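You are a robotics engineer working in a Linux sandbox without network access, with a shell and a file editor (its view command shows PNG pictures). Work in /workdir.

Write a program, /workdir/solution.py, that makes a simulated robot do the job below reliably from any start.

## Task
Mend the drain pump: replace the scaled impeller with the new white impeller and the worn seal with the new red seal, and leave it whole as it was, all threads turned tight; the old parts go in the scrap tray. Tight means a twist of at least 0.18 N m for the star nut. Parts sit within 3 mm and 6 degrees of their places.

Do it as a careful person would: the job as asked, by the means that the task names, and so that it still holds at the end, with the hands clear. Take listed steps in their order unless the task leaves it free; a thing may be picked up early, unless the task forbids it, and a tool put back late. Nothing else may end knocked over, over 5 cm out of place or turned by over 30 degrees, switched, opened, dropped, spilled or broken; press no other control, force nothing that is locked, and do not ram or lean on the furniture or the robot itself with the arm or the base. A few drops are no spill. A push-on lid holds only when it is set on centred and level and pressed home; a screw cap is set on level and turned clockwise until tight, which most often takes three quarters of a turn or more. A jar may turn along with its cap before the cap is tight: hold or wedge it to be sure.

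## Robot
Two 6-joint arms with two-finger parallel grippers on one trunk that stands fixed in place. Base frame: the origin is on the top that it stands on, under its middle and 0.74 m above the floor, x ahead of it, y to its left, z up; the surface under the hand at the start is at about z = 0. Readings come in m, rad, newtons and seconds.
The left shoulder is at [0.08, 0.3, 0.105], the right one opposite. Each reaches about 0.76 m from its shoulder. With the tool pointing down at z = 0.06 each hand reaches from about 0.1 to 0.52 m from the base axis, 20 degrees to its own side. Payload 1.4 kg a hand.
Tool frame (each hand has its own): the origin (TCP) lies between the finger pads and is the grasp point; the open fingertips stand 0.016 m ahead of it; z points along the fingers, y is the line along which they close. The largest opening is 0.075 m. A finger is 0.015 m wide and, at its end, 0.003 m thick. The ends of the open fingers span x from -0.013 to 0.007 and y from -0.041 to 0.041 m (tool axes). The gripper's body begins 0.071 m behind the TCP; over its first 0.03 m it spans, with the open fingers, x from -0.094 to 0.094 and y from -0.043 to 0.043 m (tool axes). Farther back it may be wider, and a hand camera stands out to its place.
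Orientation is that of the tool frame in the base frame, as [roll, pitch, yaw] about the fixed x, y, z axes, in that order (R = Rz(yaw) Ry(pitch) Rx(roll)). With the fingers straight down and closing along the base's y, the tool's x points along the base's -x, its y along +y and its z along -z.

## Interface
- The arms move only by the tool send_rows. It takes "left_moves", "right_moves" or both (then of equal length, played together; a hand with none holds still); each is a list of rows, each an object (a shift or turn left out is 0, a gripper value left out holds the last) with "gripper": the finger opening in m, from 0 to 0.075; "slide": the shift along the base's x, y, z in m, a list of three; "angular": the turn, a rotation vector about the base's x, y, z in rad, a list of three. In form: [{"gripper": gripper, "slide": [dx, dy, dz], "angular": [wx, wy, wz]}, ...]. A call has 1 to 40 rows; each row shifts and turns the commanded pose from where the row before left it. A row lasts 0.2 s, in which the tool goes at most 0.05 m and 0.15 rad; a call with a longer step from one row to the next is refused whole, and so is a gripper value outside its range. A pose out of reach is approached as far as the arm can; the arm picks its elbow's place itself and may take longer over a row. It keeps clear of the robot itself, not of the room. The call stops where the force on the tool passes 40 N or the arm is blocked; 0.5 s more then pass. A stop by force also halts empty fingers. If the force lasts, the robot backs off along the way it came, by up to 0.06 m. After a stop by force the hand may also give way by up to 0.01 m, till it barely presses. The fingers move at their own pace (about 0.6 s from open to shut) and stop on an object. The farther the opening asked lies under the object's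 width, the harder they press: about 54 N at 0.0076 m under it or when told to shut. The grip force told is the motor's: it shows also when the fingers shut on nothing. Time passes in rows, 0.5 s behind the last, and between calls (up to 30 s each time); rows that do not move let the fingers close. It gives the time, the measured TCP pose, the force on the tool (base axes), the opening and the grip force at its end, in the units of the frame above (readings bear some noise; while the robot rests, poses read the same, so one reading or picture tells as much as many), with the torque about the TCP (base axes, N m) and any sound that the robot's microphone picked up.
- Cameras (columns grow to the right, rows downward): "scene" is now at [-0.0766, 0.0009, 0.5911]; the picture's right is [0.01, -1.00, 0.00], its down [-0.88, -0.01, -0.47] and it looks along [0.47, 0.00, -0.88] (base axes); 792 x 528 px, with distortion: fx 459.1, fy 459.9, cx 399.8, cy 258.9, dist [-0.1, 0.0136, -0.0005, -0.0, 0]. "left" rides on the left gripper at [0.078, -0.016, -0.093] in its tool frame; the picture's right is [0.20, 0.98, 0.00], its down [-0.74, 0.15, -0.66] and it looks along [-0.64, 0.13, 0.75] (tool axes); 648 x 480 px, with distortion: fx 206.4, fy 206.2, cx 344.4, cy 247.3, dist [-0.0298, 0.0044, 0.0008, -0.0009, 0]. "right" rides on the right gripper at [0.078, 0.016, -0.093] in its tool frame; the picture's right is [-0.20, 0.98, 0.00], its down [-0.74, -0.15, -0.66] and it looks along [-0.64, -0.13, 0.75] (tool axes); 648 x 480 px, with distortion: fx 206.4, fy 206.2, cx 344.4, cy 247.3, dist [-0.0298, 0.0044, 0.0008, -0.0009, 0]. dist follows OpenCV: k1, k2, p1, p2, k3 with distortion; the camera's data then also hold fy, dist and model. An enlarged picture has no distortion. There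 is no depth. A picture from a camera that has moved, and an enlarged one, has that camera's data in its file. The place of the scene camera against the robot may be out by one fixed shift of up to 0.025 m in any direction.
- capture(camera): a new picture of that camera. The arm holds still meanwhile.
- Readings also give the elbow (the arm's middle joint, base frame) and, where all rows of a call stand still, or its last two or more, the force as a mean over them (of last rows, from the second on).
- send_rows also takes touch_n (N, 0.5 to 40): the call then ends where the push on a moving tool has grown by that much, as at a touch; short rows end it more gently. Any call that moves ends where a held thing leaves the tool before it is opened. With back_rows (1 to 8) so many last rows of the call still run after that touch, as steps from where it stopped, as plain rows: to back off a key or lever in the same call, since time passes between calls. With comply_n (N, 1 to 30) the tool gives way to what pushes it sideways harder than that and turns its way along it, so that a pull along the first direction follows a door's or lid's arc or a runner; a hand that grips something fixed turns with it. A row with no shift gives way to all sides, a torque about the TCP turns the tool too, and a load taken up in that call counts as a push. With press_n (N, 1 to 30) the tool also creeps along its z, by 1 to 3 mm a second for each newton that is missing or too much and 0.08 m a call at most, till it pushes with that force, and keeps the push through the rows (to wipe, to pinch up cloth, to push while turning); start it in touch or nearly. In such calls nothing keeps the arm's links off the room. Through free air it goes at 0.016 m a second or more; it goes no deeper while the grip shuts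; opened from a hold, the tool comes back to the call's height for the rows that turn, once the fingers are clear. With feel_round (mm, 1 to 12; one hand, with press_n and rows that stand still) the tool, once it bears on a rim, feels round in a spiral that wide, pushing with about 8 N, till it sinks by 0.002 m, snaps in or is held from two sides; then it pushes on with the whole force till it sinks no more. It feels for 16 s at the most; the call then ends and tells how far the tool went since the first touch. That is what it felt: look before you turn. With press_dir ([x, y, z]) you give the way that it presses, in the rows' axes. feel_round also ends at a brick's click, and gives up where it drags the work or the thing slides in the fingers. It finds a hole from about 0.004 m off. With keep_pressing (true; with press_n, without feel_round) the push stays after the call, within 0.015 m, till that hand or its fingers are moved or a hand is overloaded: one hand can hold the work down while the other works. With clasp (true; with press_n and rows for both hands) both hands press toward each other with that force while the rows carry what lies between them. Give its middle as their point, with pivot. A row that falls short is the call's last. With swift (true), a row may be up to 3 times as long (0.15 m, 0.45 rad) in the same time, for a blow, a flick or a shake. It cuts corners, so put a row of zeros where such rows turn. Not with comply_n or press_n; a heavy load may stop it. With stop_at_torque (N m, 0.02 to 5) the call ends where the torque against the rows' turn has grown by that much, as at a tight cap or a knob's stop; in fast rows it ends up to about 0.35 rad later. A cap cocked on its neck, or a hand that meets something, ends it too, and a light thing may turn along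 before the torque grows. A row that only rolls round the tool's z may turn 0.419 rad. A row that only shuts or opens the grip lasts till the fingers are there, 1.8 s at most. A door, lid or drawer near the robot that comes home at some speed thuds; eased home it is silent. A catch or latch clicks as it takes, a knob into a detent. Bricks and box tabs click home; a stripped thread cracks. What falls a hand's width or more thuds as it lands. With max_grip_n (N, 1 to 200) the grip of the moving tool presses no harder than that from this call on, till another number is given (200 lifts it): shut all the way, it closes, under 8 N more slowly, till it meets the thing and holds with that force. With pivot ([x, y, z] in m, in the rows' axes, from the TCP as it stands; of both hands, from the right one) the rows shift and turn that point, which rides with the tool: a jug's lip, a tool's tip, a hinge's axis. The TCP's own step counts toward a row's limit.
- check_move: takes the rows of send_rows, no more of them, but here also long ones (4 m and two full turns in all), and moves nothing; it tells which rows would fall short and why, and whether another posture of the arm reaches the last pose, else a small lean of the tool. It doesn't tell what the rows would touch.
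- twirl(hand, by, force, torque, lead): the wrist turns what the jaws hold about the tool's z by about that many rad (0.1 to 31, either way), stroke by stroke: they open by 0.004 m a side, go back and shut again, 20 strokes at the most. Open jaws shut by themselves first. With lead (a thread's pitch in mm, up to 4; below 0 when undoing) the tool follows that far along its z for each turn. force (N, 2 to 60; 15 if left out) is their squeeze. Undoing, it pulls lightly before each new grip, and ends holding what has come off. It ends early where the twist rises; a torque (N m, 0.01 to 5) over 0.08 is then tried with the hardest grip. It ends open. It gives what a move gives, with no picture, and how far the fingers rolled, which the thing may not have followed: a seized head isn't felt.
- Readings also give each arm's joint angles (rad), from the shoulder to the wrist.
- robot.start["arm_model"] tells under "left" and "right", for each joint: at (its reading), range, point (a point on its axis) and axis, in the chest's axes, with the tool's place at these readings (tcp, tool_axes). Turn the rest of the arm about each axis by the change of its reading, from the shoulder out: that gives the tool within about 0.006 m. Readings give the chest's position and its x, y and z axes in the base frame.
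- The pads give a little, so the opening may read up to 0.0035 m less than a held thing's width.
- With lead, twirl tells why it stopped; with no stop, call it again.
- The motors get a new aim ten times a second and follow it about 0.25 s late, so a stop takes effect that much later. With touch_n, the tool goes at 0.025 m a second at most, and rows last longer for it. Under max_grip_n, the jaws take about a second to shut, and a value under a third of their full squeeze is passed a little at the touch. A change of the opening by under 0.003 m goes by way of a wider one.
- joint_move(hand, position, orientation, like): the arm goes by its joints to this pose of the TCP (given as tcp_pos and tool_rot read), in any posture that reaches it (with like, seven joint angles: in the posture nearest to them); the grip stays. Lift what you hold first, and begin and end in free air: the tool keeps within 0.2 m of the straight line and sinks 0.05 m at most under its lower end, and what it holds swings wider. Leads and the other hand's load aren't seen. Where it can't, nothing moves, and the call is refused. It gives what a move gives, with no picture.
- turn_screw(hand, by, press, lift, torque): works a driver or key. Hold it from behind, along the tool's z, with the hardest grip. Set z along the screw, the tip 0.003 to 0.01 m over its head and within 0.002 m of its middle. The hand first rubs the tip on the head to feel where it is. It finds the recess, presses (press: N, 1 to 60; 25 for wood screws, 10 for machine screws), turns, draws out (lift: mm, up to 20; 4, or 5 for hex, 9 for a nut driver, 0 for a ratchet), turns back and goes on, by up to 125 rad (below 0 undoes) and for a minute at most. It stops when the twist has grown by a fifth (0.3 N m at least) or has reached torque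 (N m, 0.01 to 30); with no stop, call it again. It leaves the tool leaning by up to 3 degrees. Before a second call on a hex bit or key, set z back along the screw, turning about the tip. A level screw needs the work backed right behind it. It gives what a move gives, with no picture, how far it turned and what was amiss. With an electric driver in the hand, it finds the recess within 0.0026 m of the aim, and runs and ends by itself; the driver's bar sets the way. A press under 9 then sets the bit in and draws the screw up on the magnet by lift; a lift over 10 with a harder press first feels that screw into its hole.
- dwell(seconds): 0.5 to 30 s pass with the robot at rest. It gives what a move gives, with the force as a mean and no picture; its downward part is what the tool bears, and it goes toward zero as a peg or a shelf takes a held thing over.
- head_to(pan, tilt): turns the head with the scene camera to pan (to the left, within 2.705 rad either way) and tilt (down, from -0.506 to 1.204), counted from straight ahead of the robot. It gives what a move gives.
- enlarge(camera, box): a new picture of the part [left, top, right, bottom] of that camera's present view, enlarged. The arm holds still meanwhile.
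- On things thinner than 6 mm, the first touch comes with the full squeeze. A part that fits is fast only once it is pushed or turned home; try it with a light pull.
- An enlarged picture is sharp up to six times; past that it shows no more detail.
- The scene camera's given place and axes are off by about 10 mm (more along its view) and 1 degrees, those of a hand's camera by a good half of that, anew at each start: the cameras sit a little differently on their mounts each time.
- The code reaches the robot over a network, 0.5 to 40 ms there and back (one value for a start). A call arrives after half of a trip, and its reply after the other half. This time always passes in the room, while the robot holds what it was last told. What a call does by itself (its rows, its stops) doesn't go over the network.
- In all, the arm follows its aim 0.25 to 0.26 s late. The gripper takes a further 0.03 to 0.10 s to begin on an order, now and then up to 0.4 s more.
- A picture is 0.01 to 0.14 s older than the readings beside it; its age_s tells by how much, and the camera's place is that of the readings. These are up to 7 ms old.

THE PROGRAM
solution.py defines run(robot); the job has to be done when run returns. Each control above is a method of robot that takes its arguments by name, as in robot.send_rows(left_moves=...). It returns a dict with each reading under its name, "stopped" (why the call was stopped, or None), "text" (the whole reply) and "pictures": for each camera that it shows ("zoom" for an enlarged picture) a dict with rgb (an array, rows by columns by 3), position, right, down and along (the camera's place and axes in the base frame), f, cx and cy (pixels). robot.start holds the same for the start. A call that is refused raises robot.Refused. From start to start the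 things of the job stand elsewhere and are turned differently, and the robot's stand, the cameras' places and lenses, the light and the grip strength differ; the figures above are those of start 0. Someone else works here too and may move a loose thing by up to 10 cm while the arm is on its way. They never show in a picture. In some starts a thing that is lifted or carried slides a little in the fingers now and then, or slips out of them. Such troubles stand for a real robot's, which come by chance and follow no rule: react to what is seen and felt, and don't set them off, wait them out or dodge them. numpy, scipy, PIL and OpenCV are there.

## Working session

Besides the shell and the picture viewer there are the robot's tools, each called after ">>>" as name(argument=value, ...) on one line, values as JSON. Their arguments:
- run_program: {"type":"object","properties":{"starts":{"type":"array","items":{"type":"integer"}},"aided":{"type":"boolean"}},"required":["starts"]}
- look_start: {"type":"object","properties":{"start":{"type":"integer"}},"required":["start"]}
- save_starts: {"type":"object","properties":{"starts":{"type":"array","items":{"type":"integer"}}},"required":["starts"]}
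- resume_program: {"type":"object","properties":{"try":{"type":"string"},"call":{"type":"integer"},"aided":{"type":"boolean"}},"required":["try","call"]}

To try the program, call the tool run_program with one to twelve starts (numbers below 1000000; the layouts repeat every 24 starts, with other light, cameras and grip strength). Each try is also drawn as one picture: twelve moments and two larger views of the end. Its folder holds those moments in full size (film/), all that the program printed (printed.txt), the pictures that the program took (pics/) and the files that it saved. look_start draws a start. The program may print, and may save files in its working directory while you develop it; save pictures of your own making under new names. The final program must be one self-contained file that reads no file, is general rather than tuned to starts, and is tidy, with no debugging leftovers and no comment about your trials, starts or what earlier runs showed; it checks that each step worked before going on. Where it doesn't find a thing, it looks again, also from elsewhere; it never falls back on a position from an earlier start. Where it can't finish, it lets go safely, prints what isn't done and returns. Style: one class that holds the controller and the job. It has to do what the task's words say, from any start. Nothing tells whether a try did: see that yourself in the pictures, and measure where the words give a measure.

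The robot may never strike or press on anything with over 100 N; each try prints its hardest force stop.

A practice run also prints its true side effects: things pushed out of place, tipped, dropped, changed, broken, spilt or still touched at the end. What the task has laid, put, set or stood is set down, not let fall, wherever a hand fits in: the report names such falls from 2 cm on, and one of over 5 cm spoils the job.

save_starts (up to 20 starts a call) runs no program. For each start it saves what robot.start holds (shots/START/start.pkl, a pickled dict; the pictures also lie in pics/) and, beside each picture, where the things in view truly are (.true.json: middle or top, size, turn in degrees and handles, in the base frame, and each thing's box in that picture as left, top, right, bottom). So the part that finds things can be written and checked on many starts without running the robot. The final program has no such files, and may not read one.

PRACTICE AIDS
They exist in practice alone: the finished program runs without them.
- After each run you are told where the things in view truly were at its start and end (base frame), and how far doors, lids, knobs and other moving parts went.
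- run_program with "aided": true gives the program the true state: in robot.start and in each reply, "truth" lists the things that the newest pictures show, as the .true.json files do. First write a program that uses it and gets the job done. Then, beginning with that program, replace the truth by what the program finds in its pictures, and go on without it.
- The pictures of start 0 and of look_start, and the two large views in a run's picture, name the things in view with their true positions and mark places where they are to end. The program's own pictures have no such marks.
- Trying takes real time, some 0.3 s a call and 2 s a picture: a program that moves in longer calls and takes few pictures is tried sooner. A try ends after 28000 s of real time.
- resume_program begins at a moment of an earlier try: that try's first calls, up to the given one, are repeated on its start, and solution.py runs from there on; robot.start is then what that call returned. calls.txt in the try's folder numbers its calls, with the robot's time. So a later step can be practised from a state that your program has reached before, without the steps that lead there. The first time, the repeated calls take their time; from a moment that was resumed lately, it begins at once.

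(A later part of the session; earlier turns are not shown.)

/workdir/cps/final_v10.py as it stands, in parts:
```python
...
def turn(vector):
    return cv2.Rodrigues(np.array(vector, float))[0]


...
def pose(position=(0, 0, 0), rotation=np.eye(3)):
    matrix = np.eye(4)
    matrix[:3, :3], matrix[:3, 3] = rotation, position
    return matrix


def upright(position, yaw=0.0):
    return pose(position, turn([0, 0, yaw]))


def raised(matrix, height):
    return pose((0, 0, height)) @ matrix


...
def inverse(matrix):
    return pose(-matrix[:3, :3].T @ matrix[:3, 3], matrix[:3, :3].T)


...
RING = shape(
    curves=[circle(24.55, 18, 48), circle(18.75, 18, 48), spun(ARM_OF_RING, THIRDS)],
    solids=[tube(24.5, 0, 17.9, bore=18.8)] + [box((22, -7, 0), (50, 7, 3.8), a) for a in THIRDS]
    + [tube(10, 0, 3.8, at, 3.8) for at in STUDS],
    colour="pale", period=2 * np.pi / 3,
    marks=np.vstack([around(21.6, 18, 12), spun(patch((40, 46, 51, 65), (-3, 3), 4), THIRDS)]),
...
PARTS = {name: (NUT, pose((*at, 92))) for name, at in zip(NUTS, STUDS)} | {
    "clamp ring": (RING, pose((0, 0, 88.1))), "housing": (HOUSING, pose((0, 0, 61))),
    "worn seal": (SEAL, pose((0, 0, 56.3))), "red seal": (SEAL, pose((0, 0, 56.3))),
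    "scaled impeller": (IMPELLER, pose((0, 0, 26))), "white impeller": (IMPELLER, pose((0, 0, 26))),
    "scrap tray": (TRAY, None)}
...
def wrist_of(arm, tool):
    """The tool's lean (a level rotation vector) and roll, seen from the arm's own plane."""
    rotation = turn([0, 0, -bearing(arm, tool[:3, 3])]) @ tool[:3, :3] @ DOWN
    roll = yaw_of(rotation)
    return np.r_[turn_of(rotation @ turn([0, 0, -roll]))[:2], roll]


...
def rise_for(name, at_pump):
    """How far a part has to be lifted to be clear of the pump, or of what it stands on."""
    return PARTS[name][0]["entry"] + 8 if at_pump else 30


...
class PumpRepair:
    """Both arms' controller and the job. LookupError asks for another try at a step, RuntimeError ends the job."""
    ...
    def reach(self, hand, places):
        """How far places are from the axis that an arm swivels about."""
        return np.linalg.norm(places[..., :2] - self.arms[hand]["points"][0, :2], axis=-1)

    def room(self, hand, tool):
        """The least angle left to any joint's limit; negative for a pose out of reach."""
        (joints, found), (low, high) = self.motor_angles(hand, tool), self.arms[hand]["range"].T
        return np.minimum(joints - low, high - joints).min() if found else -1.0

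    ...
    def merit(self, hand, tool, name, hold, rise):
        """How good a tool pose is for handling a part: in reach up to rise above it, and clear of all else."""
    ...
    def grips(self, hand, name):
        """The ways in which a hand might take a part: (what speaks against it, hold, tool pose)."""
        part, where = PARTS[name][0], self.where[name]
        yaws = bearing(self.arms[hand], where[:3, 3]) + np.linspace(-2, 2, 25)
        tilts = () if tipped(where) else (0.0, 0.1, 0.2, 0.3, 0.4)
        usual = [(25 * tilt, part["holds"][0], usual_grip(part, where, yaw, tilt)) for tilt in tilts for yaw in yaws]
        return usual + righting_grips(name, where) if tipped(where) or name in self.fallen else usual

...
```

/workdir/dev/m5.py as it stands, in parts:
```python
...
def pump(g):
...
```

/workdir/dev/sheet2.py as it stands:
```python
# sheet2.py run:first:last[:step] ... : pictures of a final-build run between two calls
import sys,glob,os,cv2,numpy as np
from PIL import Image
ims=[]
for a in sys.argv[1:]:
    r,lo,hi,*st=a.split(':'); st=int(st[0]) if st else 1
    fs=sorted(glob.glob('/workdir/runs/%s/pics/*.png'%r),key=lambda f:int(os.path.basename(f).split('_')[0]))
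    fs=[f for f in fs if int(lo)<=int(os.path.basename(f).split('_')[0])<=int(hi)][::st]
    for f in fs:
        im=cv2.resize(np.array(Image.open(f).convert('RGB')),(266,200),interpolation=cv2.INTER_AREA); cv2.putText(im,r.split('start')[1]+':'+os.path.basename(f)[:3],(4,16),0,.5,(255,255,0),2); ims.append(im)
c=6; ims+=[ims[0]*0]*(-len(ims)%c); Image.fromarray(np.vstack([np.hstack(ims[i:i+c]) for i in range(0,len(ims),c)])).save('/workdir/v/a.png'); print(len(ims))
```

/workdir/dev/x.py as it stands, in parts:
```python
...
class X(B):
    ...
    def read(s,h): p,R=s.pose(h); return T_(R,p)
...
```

View /workdir/v/a.png

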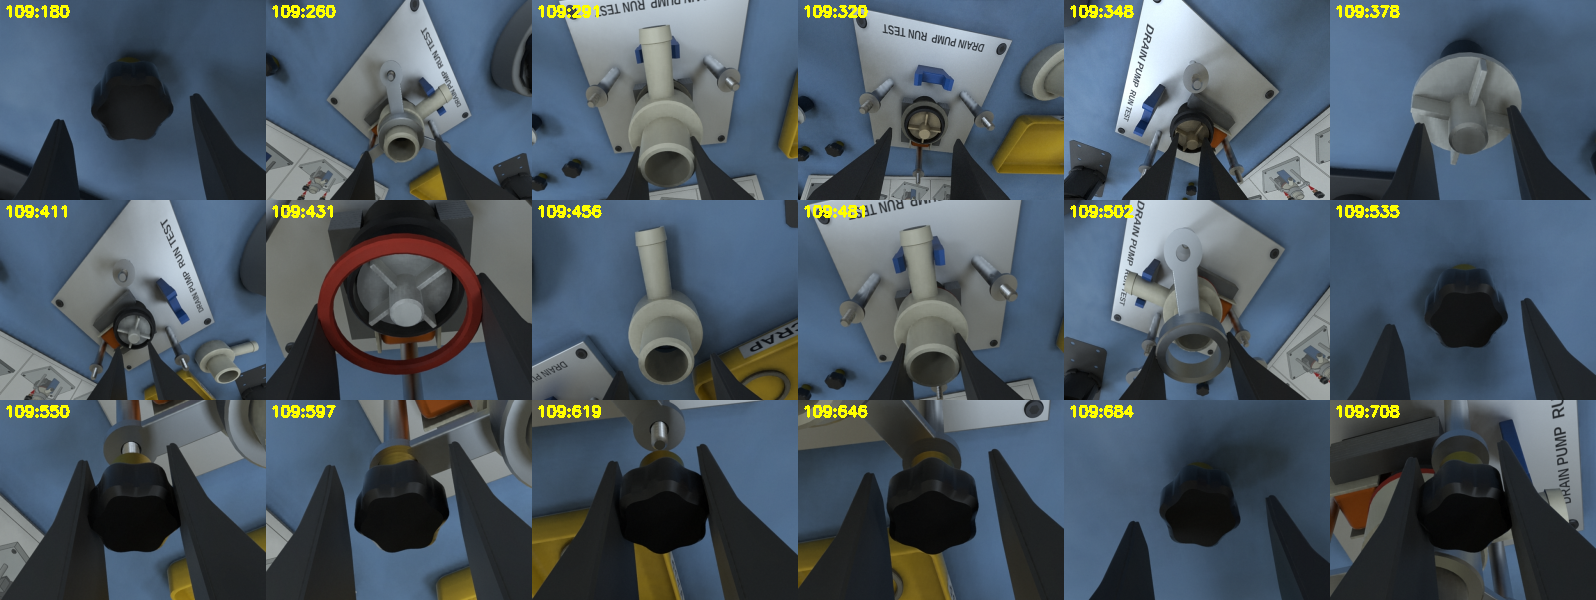

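```bash
cd /workdir; python3 dev/sheet2.py 026_start109:255:288 026_start109:484:512; for f in $(ls runs/026_start109/pics/*.json | awk -F'[/_]' '($5>=255 && $5<=288)||($5>=484&&$5<=512)'); do echo $(basename $f) $(cut -c1-85 $f); done; sed -n 95,148p src/b_parts.py; grep -n "def footing" -A14 src/*.py
```

```text
24
257_zoom.json {"position": [0.2177, -0.4199, 0.14], "right": [0.9457, 0.3244, 0.0206], "down": [0.2
260_zoom.json {"position": [0.1416, -0.1184, 0.237], "right": [-0.7925, 0.6099, -0.0018], "down": [
262_zoom.json {"position": [0.143, -0.1168, 0.2073], "right": [-0.7929, 0.6093, -0.002], "down": [0
266_zoom.json {"position": [0.1438, -0.1167, 0.2463], "right": [-0.7927, 0.6096, -0.0018], "down":
269_zoom.json {"position": [0.1883, -0.4407, 0.1859], "right": [0.9556, -0.2947, -0.0049], "down":
270_zoom.json {"position": [0.1883, -0.4407, 0.1859], "right": [0.9556, -0.2947, -0.005], "down": [
283_zoom.json {"position": [0.1875, -0.4377, 0.1421], "right": [0.9551, -0.2959, -0.0123], "down":
286_zoom.json {"position": [0.1107, -0.0472, 0.2425], "right": [0.0813, 0.9965, -0.0202], "down": [
288_zoom.json {"position": [0.1114, -0.0457, 0.212], "right": [0.0823, 0.9964, -0.0191], "down": [0
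486_zoom.json {"position": [0.1104, -0.041, 0.236], "right": [0.1306, 0.9911, -0.0268], "down": [0.
487_zoom.json {"position": [0.1105, -0.0409, 0.2359], "right": [0.1306, 0.9911, -0.0266], "down": [
490_zoom.json {"position": [0.1849, -0.4327, 0.1887], "right": [0.9696, -0.2445, -0.0129], "down":
492_zoom.json {"position": [0.1842, -0.4381, 0.1493], "right": [0.9705, -0.2406, -0.0163], "down":
494_zoom.json {"position": [0.1835, -0.4403, 0.1201], "right": [0.9706, -0.2404, -0.0153], "down":
498_zoom.json {"position": [0.1833, -0.4386, 0.1453], "right": [0.9691, -0.2457, -0.0234], "down":
501_zoom.json {"position": [0.1539, 0.0174, 0.2466], "right": [0.9011, 0.4327, -0.028], "down": [0.
502_zoom.json {"position": [0.1539, 0.0174, 0.2466], "right": [0.9011, 0.4327, -0.028], "down": [0.
504_zoom.json {"position": [0.1543, 0.0186, 0.2406], "right": [0.9008, 0.4337, -0.0211], "down": [0
505_zoom.json {"position": [0.1543, 0.0186, 0.2406], "right": [0.9008, 0.4337, -0.0212], "down": [0
    gaps=np.vstack([around(44, 22, 12)[np.r_[:5, 7:12]], patch((-50, -60), (-19, 19), 12)]),
    grip=55, holds=[(0, 46, 35.5, 52), (0, 13, 57, 70)], entry=19, rests=(0, 1.6, 1.87, np.pi),
    body=np.vstack([around(29, 27, 14), patch((-44, -66), (-10, 10), 22)]))
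SEAL = shape(
    rims=[lathe(SEAL_SECTION + SEAL_SECTION[:2], 60)], solids=[tube(27.3, 1.3, 4.3, bore=24.7)],
    colour="red", period=0, marks=around(26, 4, 20), gaps=np.vstack([around(16, 4, 8), around(36, 4, 12)]),
    grip=11.5, holds=[(0, 2.8, 56, 68), (26, 2.8, 5, 22)], entry=11.5, rests=(0,), body=around(29, 5, 14))
IMPELLER = shape(
    curves=[circle(5.2, 54, 16), circle(6.2, 53, 16), circle(19.05, 36, 40), circle(19.05, 33, 40),
            circle(9.95, 1.3, 20), circle(9.95, 26.7, 20), spun(VANE, QUARTERS)],
    rods=[((0, 0, 3), (0, 0, 26.5), 9.95, 10), ((0, 0, 44), (0, 0, 52), 6.2, 4)],
    solids=[tube(9.8, 1.5, 26.7), tube(6, 26, 33), tube(18.9, 33, 36), tube(6.1, 36, 53)]
    + [box((-18.7, -0.9, 36), (18.7, 0.9, 43.6), a) for a in QUARTERS[:2]],
    colour="white", period=np.pi / 2, marks=np.vstack([around(15, 39, 12), around(7, 42, 6)]), gaps=around(27, 39, 16),
    grip=62.5, holds=[(0, 52, 11.5, 26), (0, 14, 19.7, 46)], entry=31, rests=(0, 1.29, 2.3), body=around(19, 46, 10))
TRAY = shape(
    curves=[rectangle(-85, 85, 60, 30, 20, 12)],
    solids=[TRAY_FLOOR] + [box(low, (85, 60, 29.5), a) for low in ((-85, 56, 0), (81, -60, 0)) for a in (0, np.pi)],
    bulk=[TRAY_FLOOR] + [box(low, (89, 64, 37), a) for low in ((-89, 52, 0), (77, -64, 0)) for a in (0, np.pi)],
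    colour="yellow", period=np.pi,
    marks=rectangle(-78, 78, 53, 28, 7)[:, :3], gaps=rectangle(-94, 94, 69, 24, 7)[:, :3])
# The robot's own stand: the edges of the arms' base plates, and the mast and the arms' feet.
STAND = shape(
    curves=[rows for s in (1, -1) for rows in (
        segment((33, 200 * s, 2), (87, 200 * s, 2), 16), segment((26, 340 * s, 2), (26, 390 * s, 2), 8),
        *[segment((x, 208 * s, 2), (x, 260 * s, 2), 12) for x in (26, 94)],
        *[circle(3.1, 2, 6, (x, y * s)) for x in (40, 80) for y in (210, 250)])])
STAND_SOLIDS = [tube(55, 0, 60), tube(48, 0, 600), tube(52, 0, 140, (60, 300)), tube(52, 0, 140, (60, -300))]


def centre_of(part):
    return np.array([0, 0, (part["points"][:, 2].min() + part["points"][:, 2].max()) / 2])


# Each part's shape and its seat on the pump.
NUTS = ["first nut", "second nut", "third nut"]
PARTS = {name: (NUT, pose((*at, 92))) for name, at in zip(NUTS, STUDS)} | {
    "clamp ring": (RING, pose((0, 0, 88.1))), "housing": (HOUSING, pose((0, 0, 61))),
    "worn seal": (SEAL, pose((0, 0, 56.3))), "red seal": (SEAL, pose((0, 0, 56.3))),
    "scaled impeller": (IMPELLER, pose((0, 0, 26))), "white impeller": (IMPELLER, pose((0, 0, 26))),
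    "scrap tray": (TRAY, None)}
SCRAP = {"worn seal": "grey", "scaled impeller": "tan"}
COLOUR_OF = {name: part["colour"] for name, (part, _) in PARTS.items()} | SCRAP
SPARE_BLOCK_HEIGHT = 17.6

# Ranges of blueness, greenness and brightness, as logarithms and relative to the table top.
COLOURS = dict(
    table=((-0.17, 0.15), (-0.07, 0.07), (-0.7, 0.4)), pale=((-0.8, -0.2), (-0.1, 0.1), (-0.45, 1)),
    white=((-0.62, -0.22), (-0.08, 0.08), (-0.1, 1)), cream=((-0.9, -0.42), (-0.05, 0.14), (-0.4, 1)),
    dark=((-0.9, -0.22), (-0.12, 0.12), (-3, -0.4)), red=((-4, -0.85), (-2, -0.2), (-1, 1)),
    yellow=((-4, -1.0), (0.2, 2), (-1, 1)), tan=((-1.4, -0.72), (-0.16, 0.11), (-1.6, 0.6)),
    brass=((-4, -0.85), (0.04, 2), (-3, 1.5)), grey=((-1.0, -0.2), (-0.1, 0.14), (-0.9, 0.05)))


src/d_arm.py:146:def footing(part, grasp, hold):
src/d_arm.py-147-    """The ground under a held part, in the tool's frame, with the part as upright as the hand's bulk allows."""
src/d_arm.py-148-    excess = lean_of(grasp @ pose(rotation=DOWN)) - 0.62 - hold[HEIGHT] / 125
src/d_arm.py-149-    if excess < 0:
src/d_arm.py-150-        return grasp
src/d_arm.py-151-    tilt = max(excess, min((rest for rest in part["rests"] if rest > excess - 0.2), default=excess))
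src/d_arm.py-152-    return grasp @ inverse(lying(part, turn(-tilt * unit(np.cross((0, 0, 1), -grasp[2, :3])))))
src/d_arm.py-153-
src/d_arm.py-154-
src/d_arm.py-155-def righting_grips(name, where):
src/d_arm.py-156-    """The odd grips on a part, each with a cost that is the lower the better it can then be stood on its foot."""
src/d_arm.py-157-    part, flip, grips = PARTS[name][0], pose(rotation=DOWN), []
src/d_arm.py-158-    for k, hold in enumerate(part["holds"]):
src/d_arm.py-159-        for tool in odd_grips(part, where, hold) if k or tipped(where) else ():
src/d_arm.py-160-            grasp = inverse(tool) @ where
```

View /workdir/v/a.png

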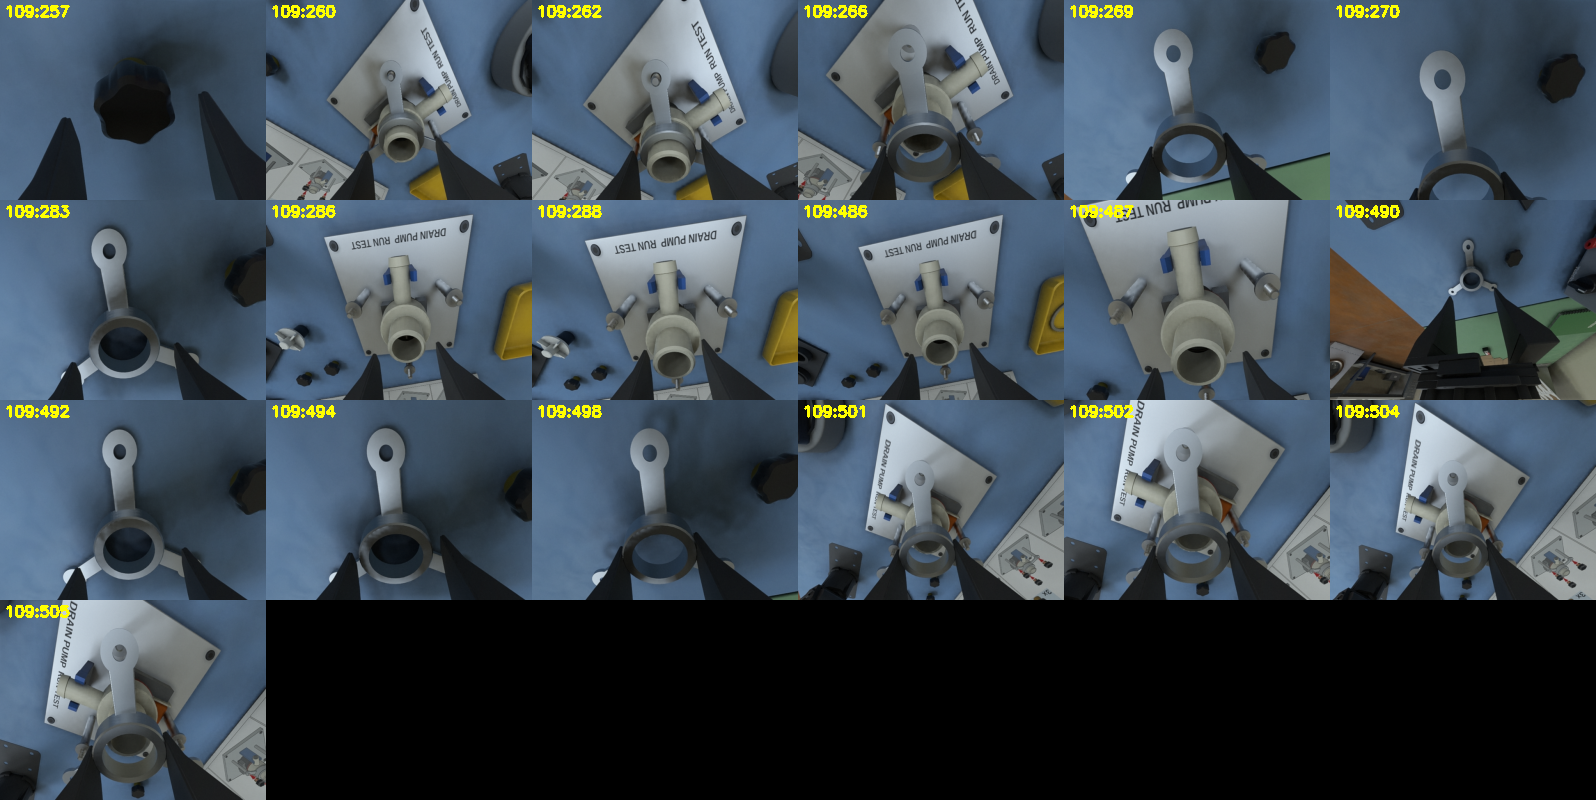

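```bash
cd /workdir; grep -n "def nearest_turn" -A10 src/*.py; grep -n "def settled" -A14 src/*.py; grep -n "def best_turn" -A14 src/*.py; grep -n "def wrapped" -A4 src/*.py;  grep -n "def shift_of" -A10 src/*.py; grep -n "def usual_grip" -A12 src/*.py; sed -n '440,470p' runs/026_start109/calls.txt; grep -n "^RING" -A10 src/b_parts.py
```

```text
src/d_arm.py:96:def nearest_turn(part, goal, now):
src/d_arm.py-97-    """The goal, turned as near to the part's present yaw as its symmetry allows."""
src/d_arm.py-98-    gap = yaw_of(now) - yaw_of(goal)
src/d_arm.py-99-    return goal @ upright((0, 0, 0), gap - (wrapped(gap, part["period"]) if part["period"] > 2 else 0))
src/d_arm.py-100-
src/d_arm.py-101-
src/d_arm.py-102-def shift_of(part, old, new):
src/d_arm.py-103-    """The least motion that takes a part from one pose to another."""
src/d_arm.py-104-    if tipped(old) or tipped(new):
src/d_arm.py-105-        rotation = turn(np.cross(old[:3, 2], new[:3, 2]))
src/d_arm.py-106-    else:
src/d_arm.py:83:def settled(part, seen, within=0.15):
src/d_arm.py-84-    """A pose as it is meant: upright if it nearly is, and a seal, which has no top, never upside down."""
src/d_arm.py-85-    if part is SEAL and seen[2, 2] < 0:
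src/d_arm.py-86-        seen = seen @ pose(2 * centre_of(part), DOWN)
src/d_arm.py-87-    return seen if lean_of(seen) > max(within, 0.35 * (part is NUT)) else upright(seen[:3, 3], yaw_of(seen))
src/d_arm.py-88-
src/d_arm.py-89-
src/d_arm.py-90-def lying(part, rotation):
src/d_arm.py-91-    """The pose of a part, turned thus, on level ground at the origin."""
src/d_arm.py-92-    points = part["points"] @ rotation.T
src/d_arm.py-93-    return pose(-np.r_[points[:, :2].mean(0), points[:, 2].min()] * tipped(rotation), rotation)
src/d_arm.py-94-
src/d_arm.py-95-
src/d_arm.py-96-def nearest_turn(part, goal, now):
src/d_arm.py-97-    """The goal, turned as near to the part's present yaw as its symmetry allows."""
src/c_vision.py:115:def best_turn(view, thing, placed, others, within):
src/c_vision.py-116-    """Turn a thing about its own axis to where the picture shows what stands out from its round body."""
src/c_vision.py-117-    def support(turned):
src/c_vision.py-118-        edges = visible_edges(view, thing, turned, others)
src/c_vision.py-119-        edges = edges[np.abs((unit(edges[:, :2]) * edges[:, 3:5]).sum(1)) + np.abs(edges[:, 5]) > 0.05]
src/c_vision.py-120-        if len(edges) == 0:
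src/c_vision.py-121-            return 0.0
src/c_vision.py-122-        pixels, normals = drawn(view, edges, turned)
src/c_vision.py-123-        return (edge_support(view, pixels[:, None], normals, 2.5)[0] - 0.15) * len(edges)
src/c_vision.py-124-
src/c_vision.py-125-    yaws = np.linspace(-within, within, 61 if within < 1 else 281)
src/c_vision.py-126-    return max((placed @ upright((0, 0, 0), yaw) for yaw in yaws), key=support)
src/c_vision.py-127-
src/c_vision.py-128-
src/c_vision.py-129-def best_fit(view, thing, guesses, others, spread, expected=None):
src/a_geom.py:73:def wrapped(angle, period=2 * np.pi):
src/a_geom.py-74-    return (angle + period / 2) % period - period / 2
src/a_geom.py-75-
src/a_geom.py-76-
src/a_geom.py-77-def unit(vectors):
src/d_arm.py:102:def shift_of(part, old, new):
src/d_arm.py-103-    """The least motion that takes a part from one pose to another."""
src/d_arm.py-104-    if tipped(old) or tipped(new):
src/d_arm.py-105-        rotation = turn(np.cross(old[:3, 2], new[:3, 2]))
src/d_arm.py-106-    else:
src/d_arm.py-107-        rotation = turn([0, 0, yaw_of(nearest_turn(part, new, old)) - yaw_of(old)])
src/d_arm.py-108-    return pose(apply(new, centre_of(part)), rotation) @ pose(-apply(old, centre_of(part)))
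src/d_arm.py-109-
src/d_arm.py-110-
src/d_arm.py-111-def usual_grip(part, where, yaw, tilt):
src/d_arm.py-112-    """The tool on an upright part, tilted about the line between the pads."""
src/d_arm.py:111:def usual_grip(part, where, yaw, tilt):
src/d_arm.py-112-    """The tool on an upright part, tilted about the line between the pads."""
src/d_arm.py-113-    height = part["grip"] - PINCH + (4.5 if part is SEAL and where[2, 3] < 14 else 7 * tilt if part is IMPELLER else 0)
src/d_arm.py-114-    rotation = turn([0, 0, yaw]) @ turn([0, -tilt, 0]) @ DOWN
src/d_arm.py-115-    return pose(where[:3, 3] + (0, 0, height), rotation) @ pose((part.get("behind", 0), 0, -PINCH))
src/d_arm.py-116-
src/d_arm.py-117-
src/d_arm.py-118-def odd_grips(part, where, hold):
src/d_arm.py-119-    """The tool poses at one hold of a part that lies anyhow, in which nothing but the pads will touch it."""
src/d_arm.py-120-    radius, height, width, opening = hold
src/d_arm.py-121-    wide = gripper_points(opening)
src/d_arm.py-122-    both = np.vstack([gripper_points(width + 2), wide])
src/d_arm.py-123-    lowest = apply(where, part["points"])[:, 2].min()
440 681.4 s enlarge
441 682.9 s check_move
442 690.7 s send_rows
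443 690.7 s enlarge
444 694.9 s send_rows
445 694.9 s enlarge
446 697.1 s send_rows
447 697.1 s enlarge
448 698.7 s send_rows
449 700.0 s send_rows
450 702.3 s send_rows
451 702.4 s enlarge
452 702.6 s check_move
453 710.2 s send_rows
454 710.2 s enlarge
455 710.3 s enlarge
456 711.4 s send_rows
457 711.4 s enlarge
458 711.5 s enlarge
459 712.4 s send_rows
460 713.1 s send_rows
461 713.8 s send_rows
462 714.5 s send_rows
463 715.2 s send_rows
464 715.9 s send_rows
465 716.6 s send_rows
466 717.4 s send_rows
467 718.1 s send_rows
468 718.8 s send_rows
469 719.5 s send_rows
470 720.2 s send_rows
78:RING = shape(
79-    curves=[circle(24.55, 18, 48), circle(18.75, 18, 48), spun(ARM_OF_RING, THIRDS)],
80-    solids=[tube(24.5, 0, 17.9, bore=18.8)] + [box((22, -7, 0), (50, 7, 3.8), a) for a in THIRDS]
81-    + [tube(10, 0, 3.8, at, 3.8) for at in STUDS],
82-    colour="pale", period=2 * np.pi / 3,
83-    marks=np.vstack([around(21.6, 18, 12), spun(patch((40, 46, 51, 65), (-3, 3), 4), THIRDS)]),
84-    gaps=spun(np.vstack([patch((44, 58), (-18, 18), 4), patch((-42, -58), (-10, 10), 4)]), THIRDS),
85-    grip=23, holds=[(0, 11, 49.5, 64)], entry=34, rests=(0, np.pi),
86-    body=np.vstack([around(25, 18, 12), spun(patch((38, 52, 67), (-9, 9), 4), THIRDS)]))
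87-HOUSING = shape(
88-    curves=[circle(13.9, 61, 48), circle(18.1, 59.2, 48), circle(28.6, 25.5, 60), circle(28.6, 0, 60),
```

```bash
cd /workdir; ls runs/023_start85 | tr '\n' ' '; grep -n "=====" runs/023_start85/out.txt | tail -12; cat > /tmp/r.py <<'EOF'
import pickle,sys,glob,numpy as np
np.set_printoptions(precision=2,suppress=True,linewidth=200)
exec(open('/workdir/cps/final_v10.py').read())
import re
for run in sys.argv[1:]:
    c=[l for l in open('/workdir/runs/%s/out.txt'%run) if '===== put back the clamp ring' in l or '===== fit the clamp ring' in l][0].split('/')[0]
    j=PumpRepair.__new__(PumpRepair); j.__dict__.update(pickle.load(open('/workdir/runs/%s/cp_%s.pkl'%(run,c),'rb')))
    name='clamp ring'; hold=RING['holds'][0]; goal=j.pump@PARTS[name][1]
    print(run, j.main, 'rise',rise_for(name,True), 'reach',j.reach(j.main,j.pump[:3,3]))
    hand=j.main
    best=sorted(((j.merit(hand,t,name,h,30)-c,t) for c,h,t in j.grips(hand,name)),key=lambda x:-x[0])[0][1]
    grasp=inverse(best)@j.where[name]
    for tilt in (0,0.03,-0.03,0.06,-0.06):
      for dz in (0,-3,3):
        g=pose((0,0,dz),turn([0,tilt,0]))@grasp
        out=[]
        for k in range(3):
            t=goal@upright((0,0,0),k*2.0944)@inverse(g)
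            out.append('roll %5.2f room %5.2f %5.2f m %6.1f'%(wrist_of(j.arms[hand],t)[2], j.room(hand,t), j.room(hand,raised(t,rise_for(name,True))), j.merit(hand,t,name,hold,rise_for(name,True))))
        print(tilt,dz,' | '.join(out))
EOF
python3 /tmp/r.py 023_start85 025_start6 025_start3
```

```text
calls.txt cp_0.pkl cp_149.pkl cp_16.pkl cp_354.pkl cp_379.pkl cp_402.pkl cp_452.pkl cp_477.pkl cp_577.pkl cp_648.pkl cp_687.pkl cp_731.pkl cp_799.pkl cp_85.pkl cp_874.pkl cp_887.pkl cp_900.pkl end.pkl film film.png log.pkl out.txt pics printed.txt solution.py 119:452/1268 ===== scrap the scaled impeller
128:477/1300 ===== fit the white impeller
172:577/1457 ===== fit the red seal
202:648/1560 ===== put back the housing
222:687/1598 ===== put back the clamp ring
242:731/1648 ===== screw on the first nut
267:799/1764 ===== screw on the second nut
295:874/1892 ===== screw on the third nut
296:874/1892 ===== tighten the first nut
304:887/1906 ===== tighten the second nut
312:900/1922 ===== tighten the third nut
313:900/1922 ===== clear the hands
023_start85 right rise 42 reach 280.03613857962023
0 0 roll  0.57 room  0.23  0.06 m  -16.0 | roll  2.66 room -0.58 -0.58 m   -inf | roll -1.53 room  0.25  0.08 m  -17.1
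0 -3 roll  0.57 room  0.24  0.08 m  -17.8 | roll  2.66 room -0.58 -0.58 m   -inf | roll -1.53 room  0.26  0.09 m  -18.9
0 3 roll  0.57 room  0.22  0.05 m  -14.8 | roll  2.66 room -0.58 -0.58 m   -inf | roll -1.53 room  0.24  0.07 m  -15.9
0.03 0 roll  0.57 room  0.26  0.09 m  -15.5 | roll  2.66 room -0.59 -0.59 m   -inf | roll -1.53 room  0.25  0.08 m  -17.1
0.03 -3 roll  0.57 room  0.27  0.10 m  -17.3 | roll  2.66 room -0.59 -0.59 m   -inf | roll -1.53 room  0.26  0.09 m  -18.9
0.03 3 roll  0.57 room  0.25  0.08 m  -14.3 | roll  2.66 room -0.59 -0.59 m   -inf | roll -1.53 room  0.24  0.07 m  -15.9
-0.03 0 roll  0.57 room  0.21  0.04 m   -inf | roll  2.66 room -0.57 -0.57 m   -inf | roll -1.53 room  0.25  0.08 m  -17.1
-0.03 -3 roll  0.57 room  0.22  0.05 m   -inf | roll  2.66 room -0.57 -0.57 m   -inf | roll -1.53 room  0.26  0.09 m  -19.0
-0.03 3 roll  0.57 room  0.19  0.03 m   -inf | roll  2.66 room -0.57 -0.57 m   -inf | roll -1.53 room  0.23  0.07 m  -15.9
0.06 0 roll  0.57 room  0.28  0.11 m  -15.0 | roll  2.66 room -0.60 -0.60 m   -inf | roll -1.53 room  0.25  0.08 m  -17.1
0.06 -3 roll  0.57 room  0.29  0.13 m  -16.8 | roll  2.66 room -0.60 -0.60 m   -inf | roll -1.53 room  0.26  0.09 m  -18.9
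0.06 3 roll  0.57 room  0.27  0.10 m  -13.8 | roll  2.66 room -0.60 -0.60 m   -inf | roll -1.53 room  0.24  0.07 m  -15.9
-0.06 0 roll  0.57 room  0.18  0.01 m   -inf | roll  2.66 room -0.56 -0.56 m   -inf | roll -1.53 room  0.24  0.08 m  -17.1
-0.06 -3 roll  0.57 room  0.19  0.02 m   -inf | roll  2.66 room -0.56 -0.56 m   -inf | roll -1.53 room  0.26  0.09 m  -19.0
-0.06 3 roll  0.57 room  0.17 -0.00 m   -inf | roll  2.66 room -0.56 -0.56 m   -inf | roll -1.53 room  0.23  0.06 m  -15.9
025_start6 right rise 42 reach 279.0776252836159
0 0 roll  0.05 room  0.27  0.10 m  -14.5 | roll  2.15 room -0.02 -0.02 m   -inf | roll -2.04 room  0.24  0.13 m  -17.0
0 -3 roll  0.05 room  0.28  0.12 m  -16.4 | roll  2.15 room -0.02 -0.02 m   -inf | roll -2.04 room  0.24  0.14 m  -18.9
0 3 roll  0.05 room  0.26  0.09 m  -13.3 | roll  2.15 room -0.02 -0.02 m   -inf | roll -2.04 room  0.24  0.12 m  -15.8
0.03 0 roll  0.05 room  0.30  0.14 m  -13.9 | roll  2.15 room -0.04 -0.04 m   -inf | roll -2.04 room  0.22  0.11 m  -17.3
0.03 -3 roll  0.05 room  0.31  0.15 m  -15.8 | roll  2.15 room -0.04 -0.04 m   -inf | roll -2.04 room  0.22  0.13 m  -19.2
0.03 3 roll  0.05 room  0.29  0.12 m  -12.7 | roll  2.15 room -0.04 -0.04 m   -inf | roll -2.04 room  0.22  0.10 m  -16.1
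-0.03 0 roll  0.05 room  0.24  0.07 m  -15.1 | roll  2.15 room -0.00 -0.00 m   -inf | roll -2.04 room  0.26  0.14 m  -16.7
-0.03 -3 roll  0.05 room  0.25  0.09 m  -17.0 | roll  2.15 room -0.00 -0.00 m   -inf | roll -2.04 room  0.26  0.15 m  -18.7
-0.03 3 roll  0.05 room  0.23  0.06 m  -13.9 | roll  2.15 room -0.00 -0.00 m   -inf | roll -2.04 room  0.26  0.13 m  -15.5
0.06 0 roll  0.05 room  0.33  0.17 m  -13.6 | roll  2.15 room -0.06 -0.06 m   -inf | roll -2.04 room  0.21  0.10 m  -17.6
0.06 -3 roll  0.05 room  0.35  0.18 m  -15.7 | roll  2.15 room -0.06 -0.06 m   -inf | roll -2.04 room  0.21  0.11 m  -19.5
0.06 3 roll  0.05 room  0.32  0.15 m  -12.2 | roll  2.15 room -0.06 -0.06 m   -inf | roll -2.04 room  0.21  0.09 m  -16.4
-0.06 0 roll  0.05 room  0.21  0.04 m   -inf | roll  2.15 room  0.01  0.01 m   -inf | roll -2.04 room  0.28  0.16 m  -16.6
-0.06 -3 roll  0.05 room  0.22  0.05 m  -17.6 | roll  2.15 room  0.01  0.01 m   -inf | roll -2.04 room  0.28  0.17 m  -18.7
-0.06 3 roll  0.05 room  0.20  0.03 m   -inf | roll  2.15 room  0.01  0.01 m   -inf | roll -2.04 room  0.28  0.15 m  -15.2
025_start3 left rise 42 reach 195.31273671558944
0 0 roll -0.85 room  0.26  0.10 m  -15.7 | roll  1.24 room  0.25  0.09 m  -16.5 | roll -2.95 room -0.87 -0.87 m   -inf
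0 -3 roll -0.85 room  0.28  0.11 m  -17.6 | roll  1.24 room  0.27  0.10 m  -18.3 | roll -2.95 room -0.87 -0.87 m   -inf
0 3 roll -0.85 room  0.25  0.09 m  -14.5 | roll  1.24 room  0.24  0.08 m  -15.3 | roll -2.95 room -0.87 -0.87 m   -inf
0.03 0 roll -0.85 room  0.28  0.11 m  -15.5 | roll  1.24 room  0.26  0.10 m  -16.4 | roll -2.95 room -0.88 -0.88 m   -inf
0.03 -3 roll -0.85 room  0.29  0.12 m  -17.3 | roll  1.24 room  0.27  0.11 m  -18.2 | roll -2.95 room -0.88 -0.88 m   -inf
0.03 3 roll -0.85 room  0.27  0.10 m  -14.3 | roll  1.24 room  0.25  0.08 m  -15.2 | roll -2.95 room -0.88 -0.88 m   -inf
-0.03 0 roll -0.85 room  0.25  0.08 m  -16.0 | roll  1.24 room  0.25  0.08 m  -16.6 | roll -2.95 room -0.86 -0.86 m   -inf
-0.03 -3 roll -0.85 room  0.26  0.10 m  -17.8 | roll  1.24 room  0.26  0.09 m  -18.5 | roll -2.95 room -0.86 -0.86 m   -inf
-0.03 3 roll -0.85 room  0.24  0.07 m  -14.8 | roll  1.24 room  0.24  0.07 m  -15.4 | roll -2.95 room -0.86 -0.86 m   -inf
0.06 0 roll -0.85 room  0.29  0.13 m  -15.2 | roll  1.24 room  0.27  0.10 m  -16.3 | roll -2.95 room -0.89 -0.89 m   -inf
0.06 -3 roll -0.85 room  0.30  0.14 m  -17.0 | roll  1.24 room  0.28  0.11 m  -18.1 | roll -2.95 room -0.89 -0.89 m   -inf
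0.06 3 roll -0.85 room  0.28  0.11 m  -14.0 | roll  1.24 room  0.25  0.09 m  -15.1 | roll -2.95 room -0.89 -0.89 m   -inf
-0.06 0 roll -0.85 room  0.24  0.07 m  -16.2 | roll  1.24 room  0.24  0.07 m  -16.7 | roll -2.95 room -0.86 -0.86 m   -inf
-0.06 -3 roll -0.85 room  0.25  0.08 m  -18.1 | roll  1.24 room  0.25  0.09 m  -18.6 | roll -2.95 room -0.86 -0.86 m   -inf
-0.06 3 roll -0.85 room  0.22  0.06 m  -15.0 | roll  1.24 room  0.23  0.06 m  -15.5 | roll -2.95 room -0.85 -0.85 m   -inf
```

```bash
cd /workdir; ls runs/026_start107/pics/*.png | sed 's/.*\///; s/_zoom.png//' | tr '\n' ' '; echo; ls runs/026_start108/pics/*.png | sed 's/.*\///; s/_zoom.png//' | tr '\n' ' '; python3 dev/sheet2.py 026_start107:75:135 026_start99:75:135
```

```text
000_left.png 000_right.png 000_scene.png 001 005 008 010 013 016 018 021 024 025 027 080 084 085 093 094 106 110 111 113 169 172 173 186 188 189 191 237 241 242 254 257 260 263 266 267 280 283 285 288 292 293 304 307 309 314 317 318 320 330 334 336 339 342 343 345 357 361 363 365 368 371 372 374 375 391 392 397 398 401 403 405 407 411 413 415 419 422 423 425 426 428 429 437 438 446 447 452 453 457 459 461 465 469 470 472 473 485 486 490 491 494 496 498 501 505 506 508 509 511 512 514 515 533 534 538 539 542 544 546 550 554 555 557 558 566 567 577 578 590 591 602 603 609 610 614 616 618 621 624 625 627 628 636 637 648 649 660 661 673 674 679 680 684 686 688 692 696 697 699 700 702 703 705 706 715 716 726 727 739 740 751 752 757 758 761 762 764 772 773 775 776 778 785 786 788 789 791 798 799 
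000_left.png 000_right.png 000_scene.png 001 005 007 010 012 015 017 020 023 024 026 080 084 085 098 101 102 104 152 156 157 170 172 173 175 221 224 225 239 242 245 248 251 252 264 267 269 272 276 277 289 292 294 298 301 302 304 314 318 320 323 326 327 329 341 345 347 349 351 354 357 359 363 366 367 369 370 372 373 375 376 390 391 401 402 410 411 413 414 416 417 419 420 422 423 425 426 441 442 450 451 459 460 462 463 465 466 468 469 472 473 486 487 495 496 504 505 510 511 525 530 533 535 538 541 542 544 545 561 562 566 567 570 574 576 578 582 585 586 588 589 599 600 604 605 608 610 613 616 619 620 622 623 635 636 640 641 644 646 649 652 655 656 658 659 677 678 682 683 686 688 690 695 698 699 701 702 710 711 721 722 734 735 746 747 753 754 758 760 762 765 768 769 771 772 774 775 783 784 795 796 807 808 819 820 826 827 831 833 835 838 841 842 844 845 853 854 865 866 877 878 889 890 899 900 903 904 906 913 914 916 917 919 926 927 929 930 932 939 940 18
```

View /workdir/v/a.png

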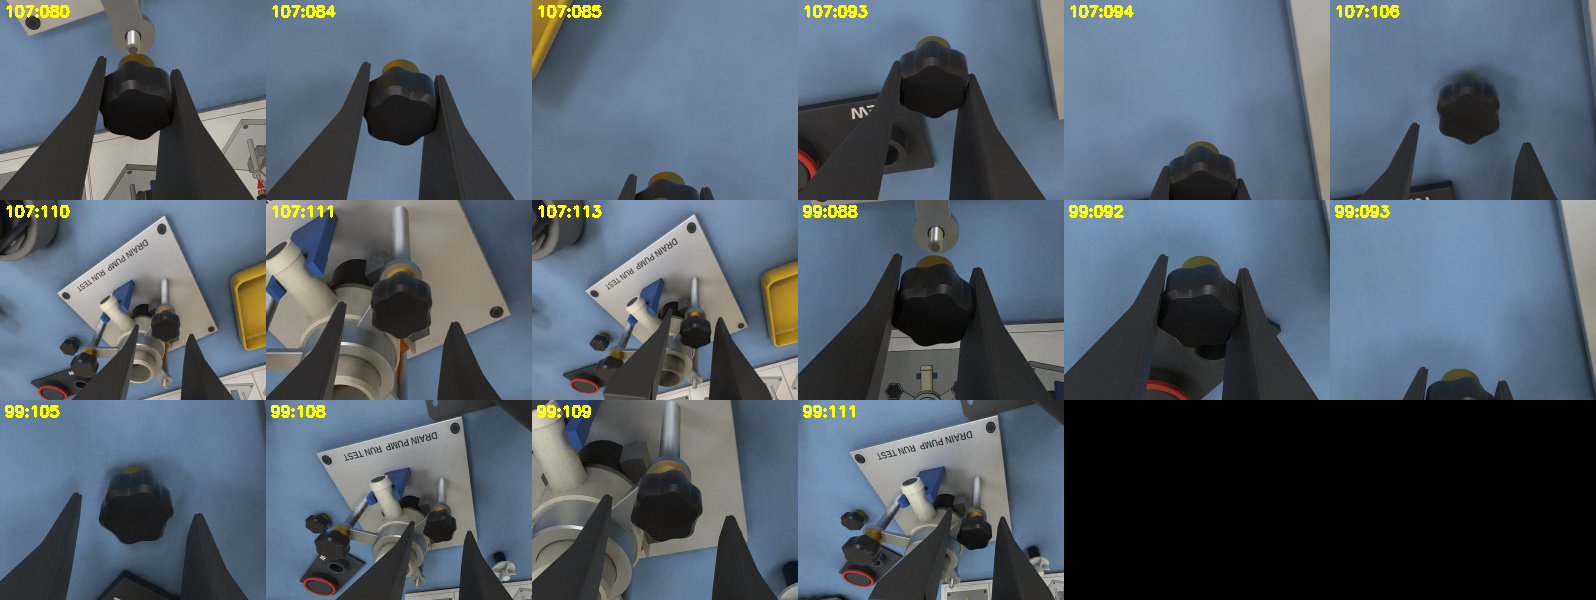

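```bash
cd /workdir; python3 dev/sheet2.py 026_start108:354:570
```

```text
66
```

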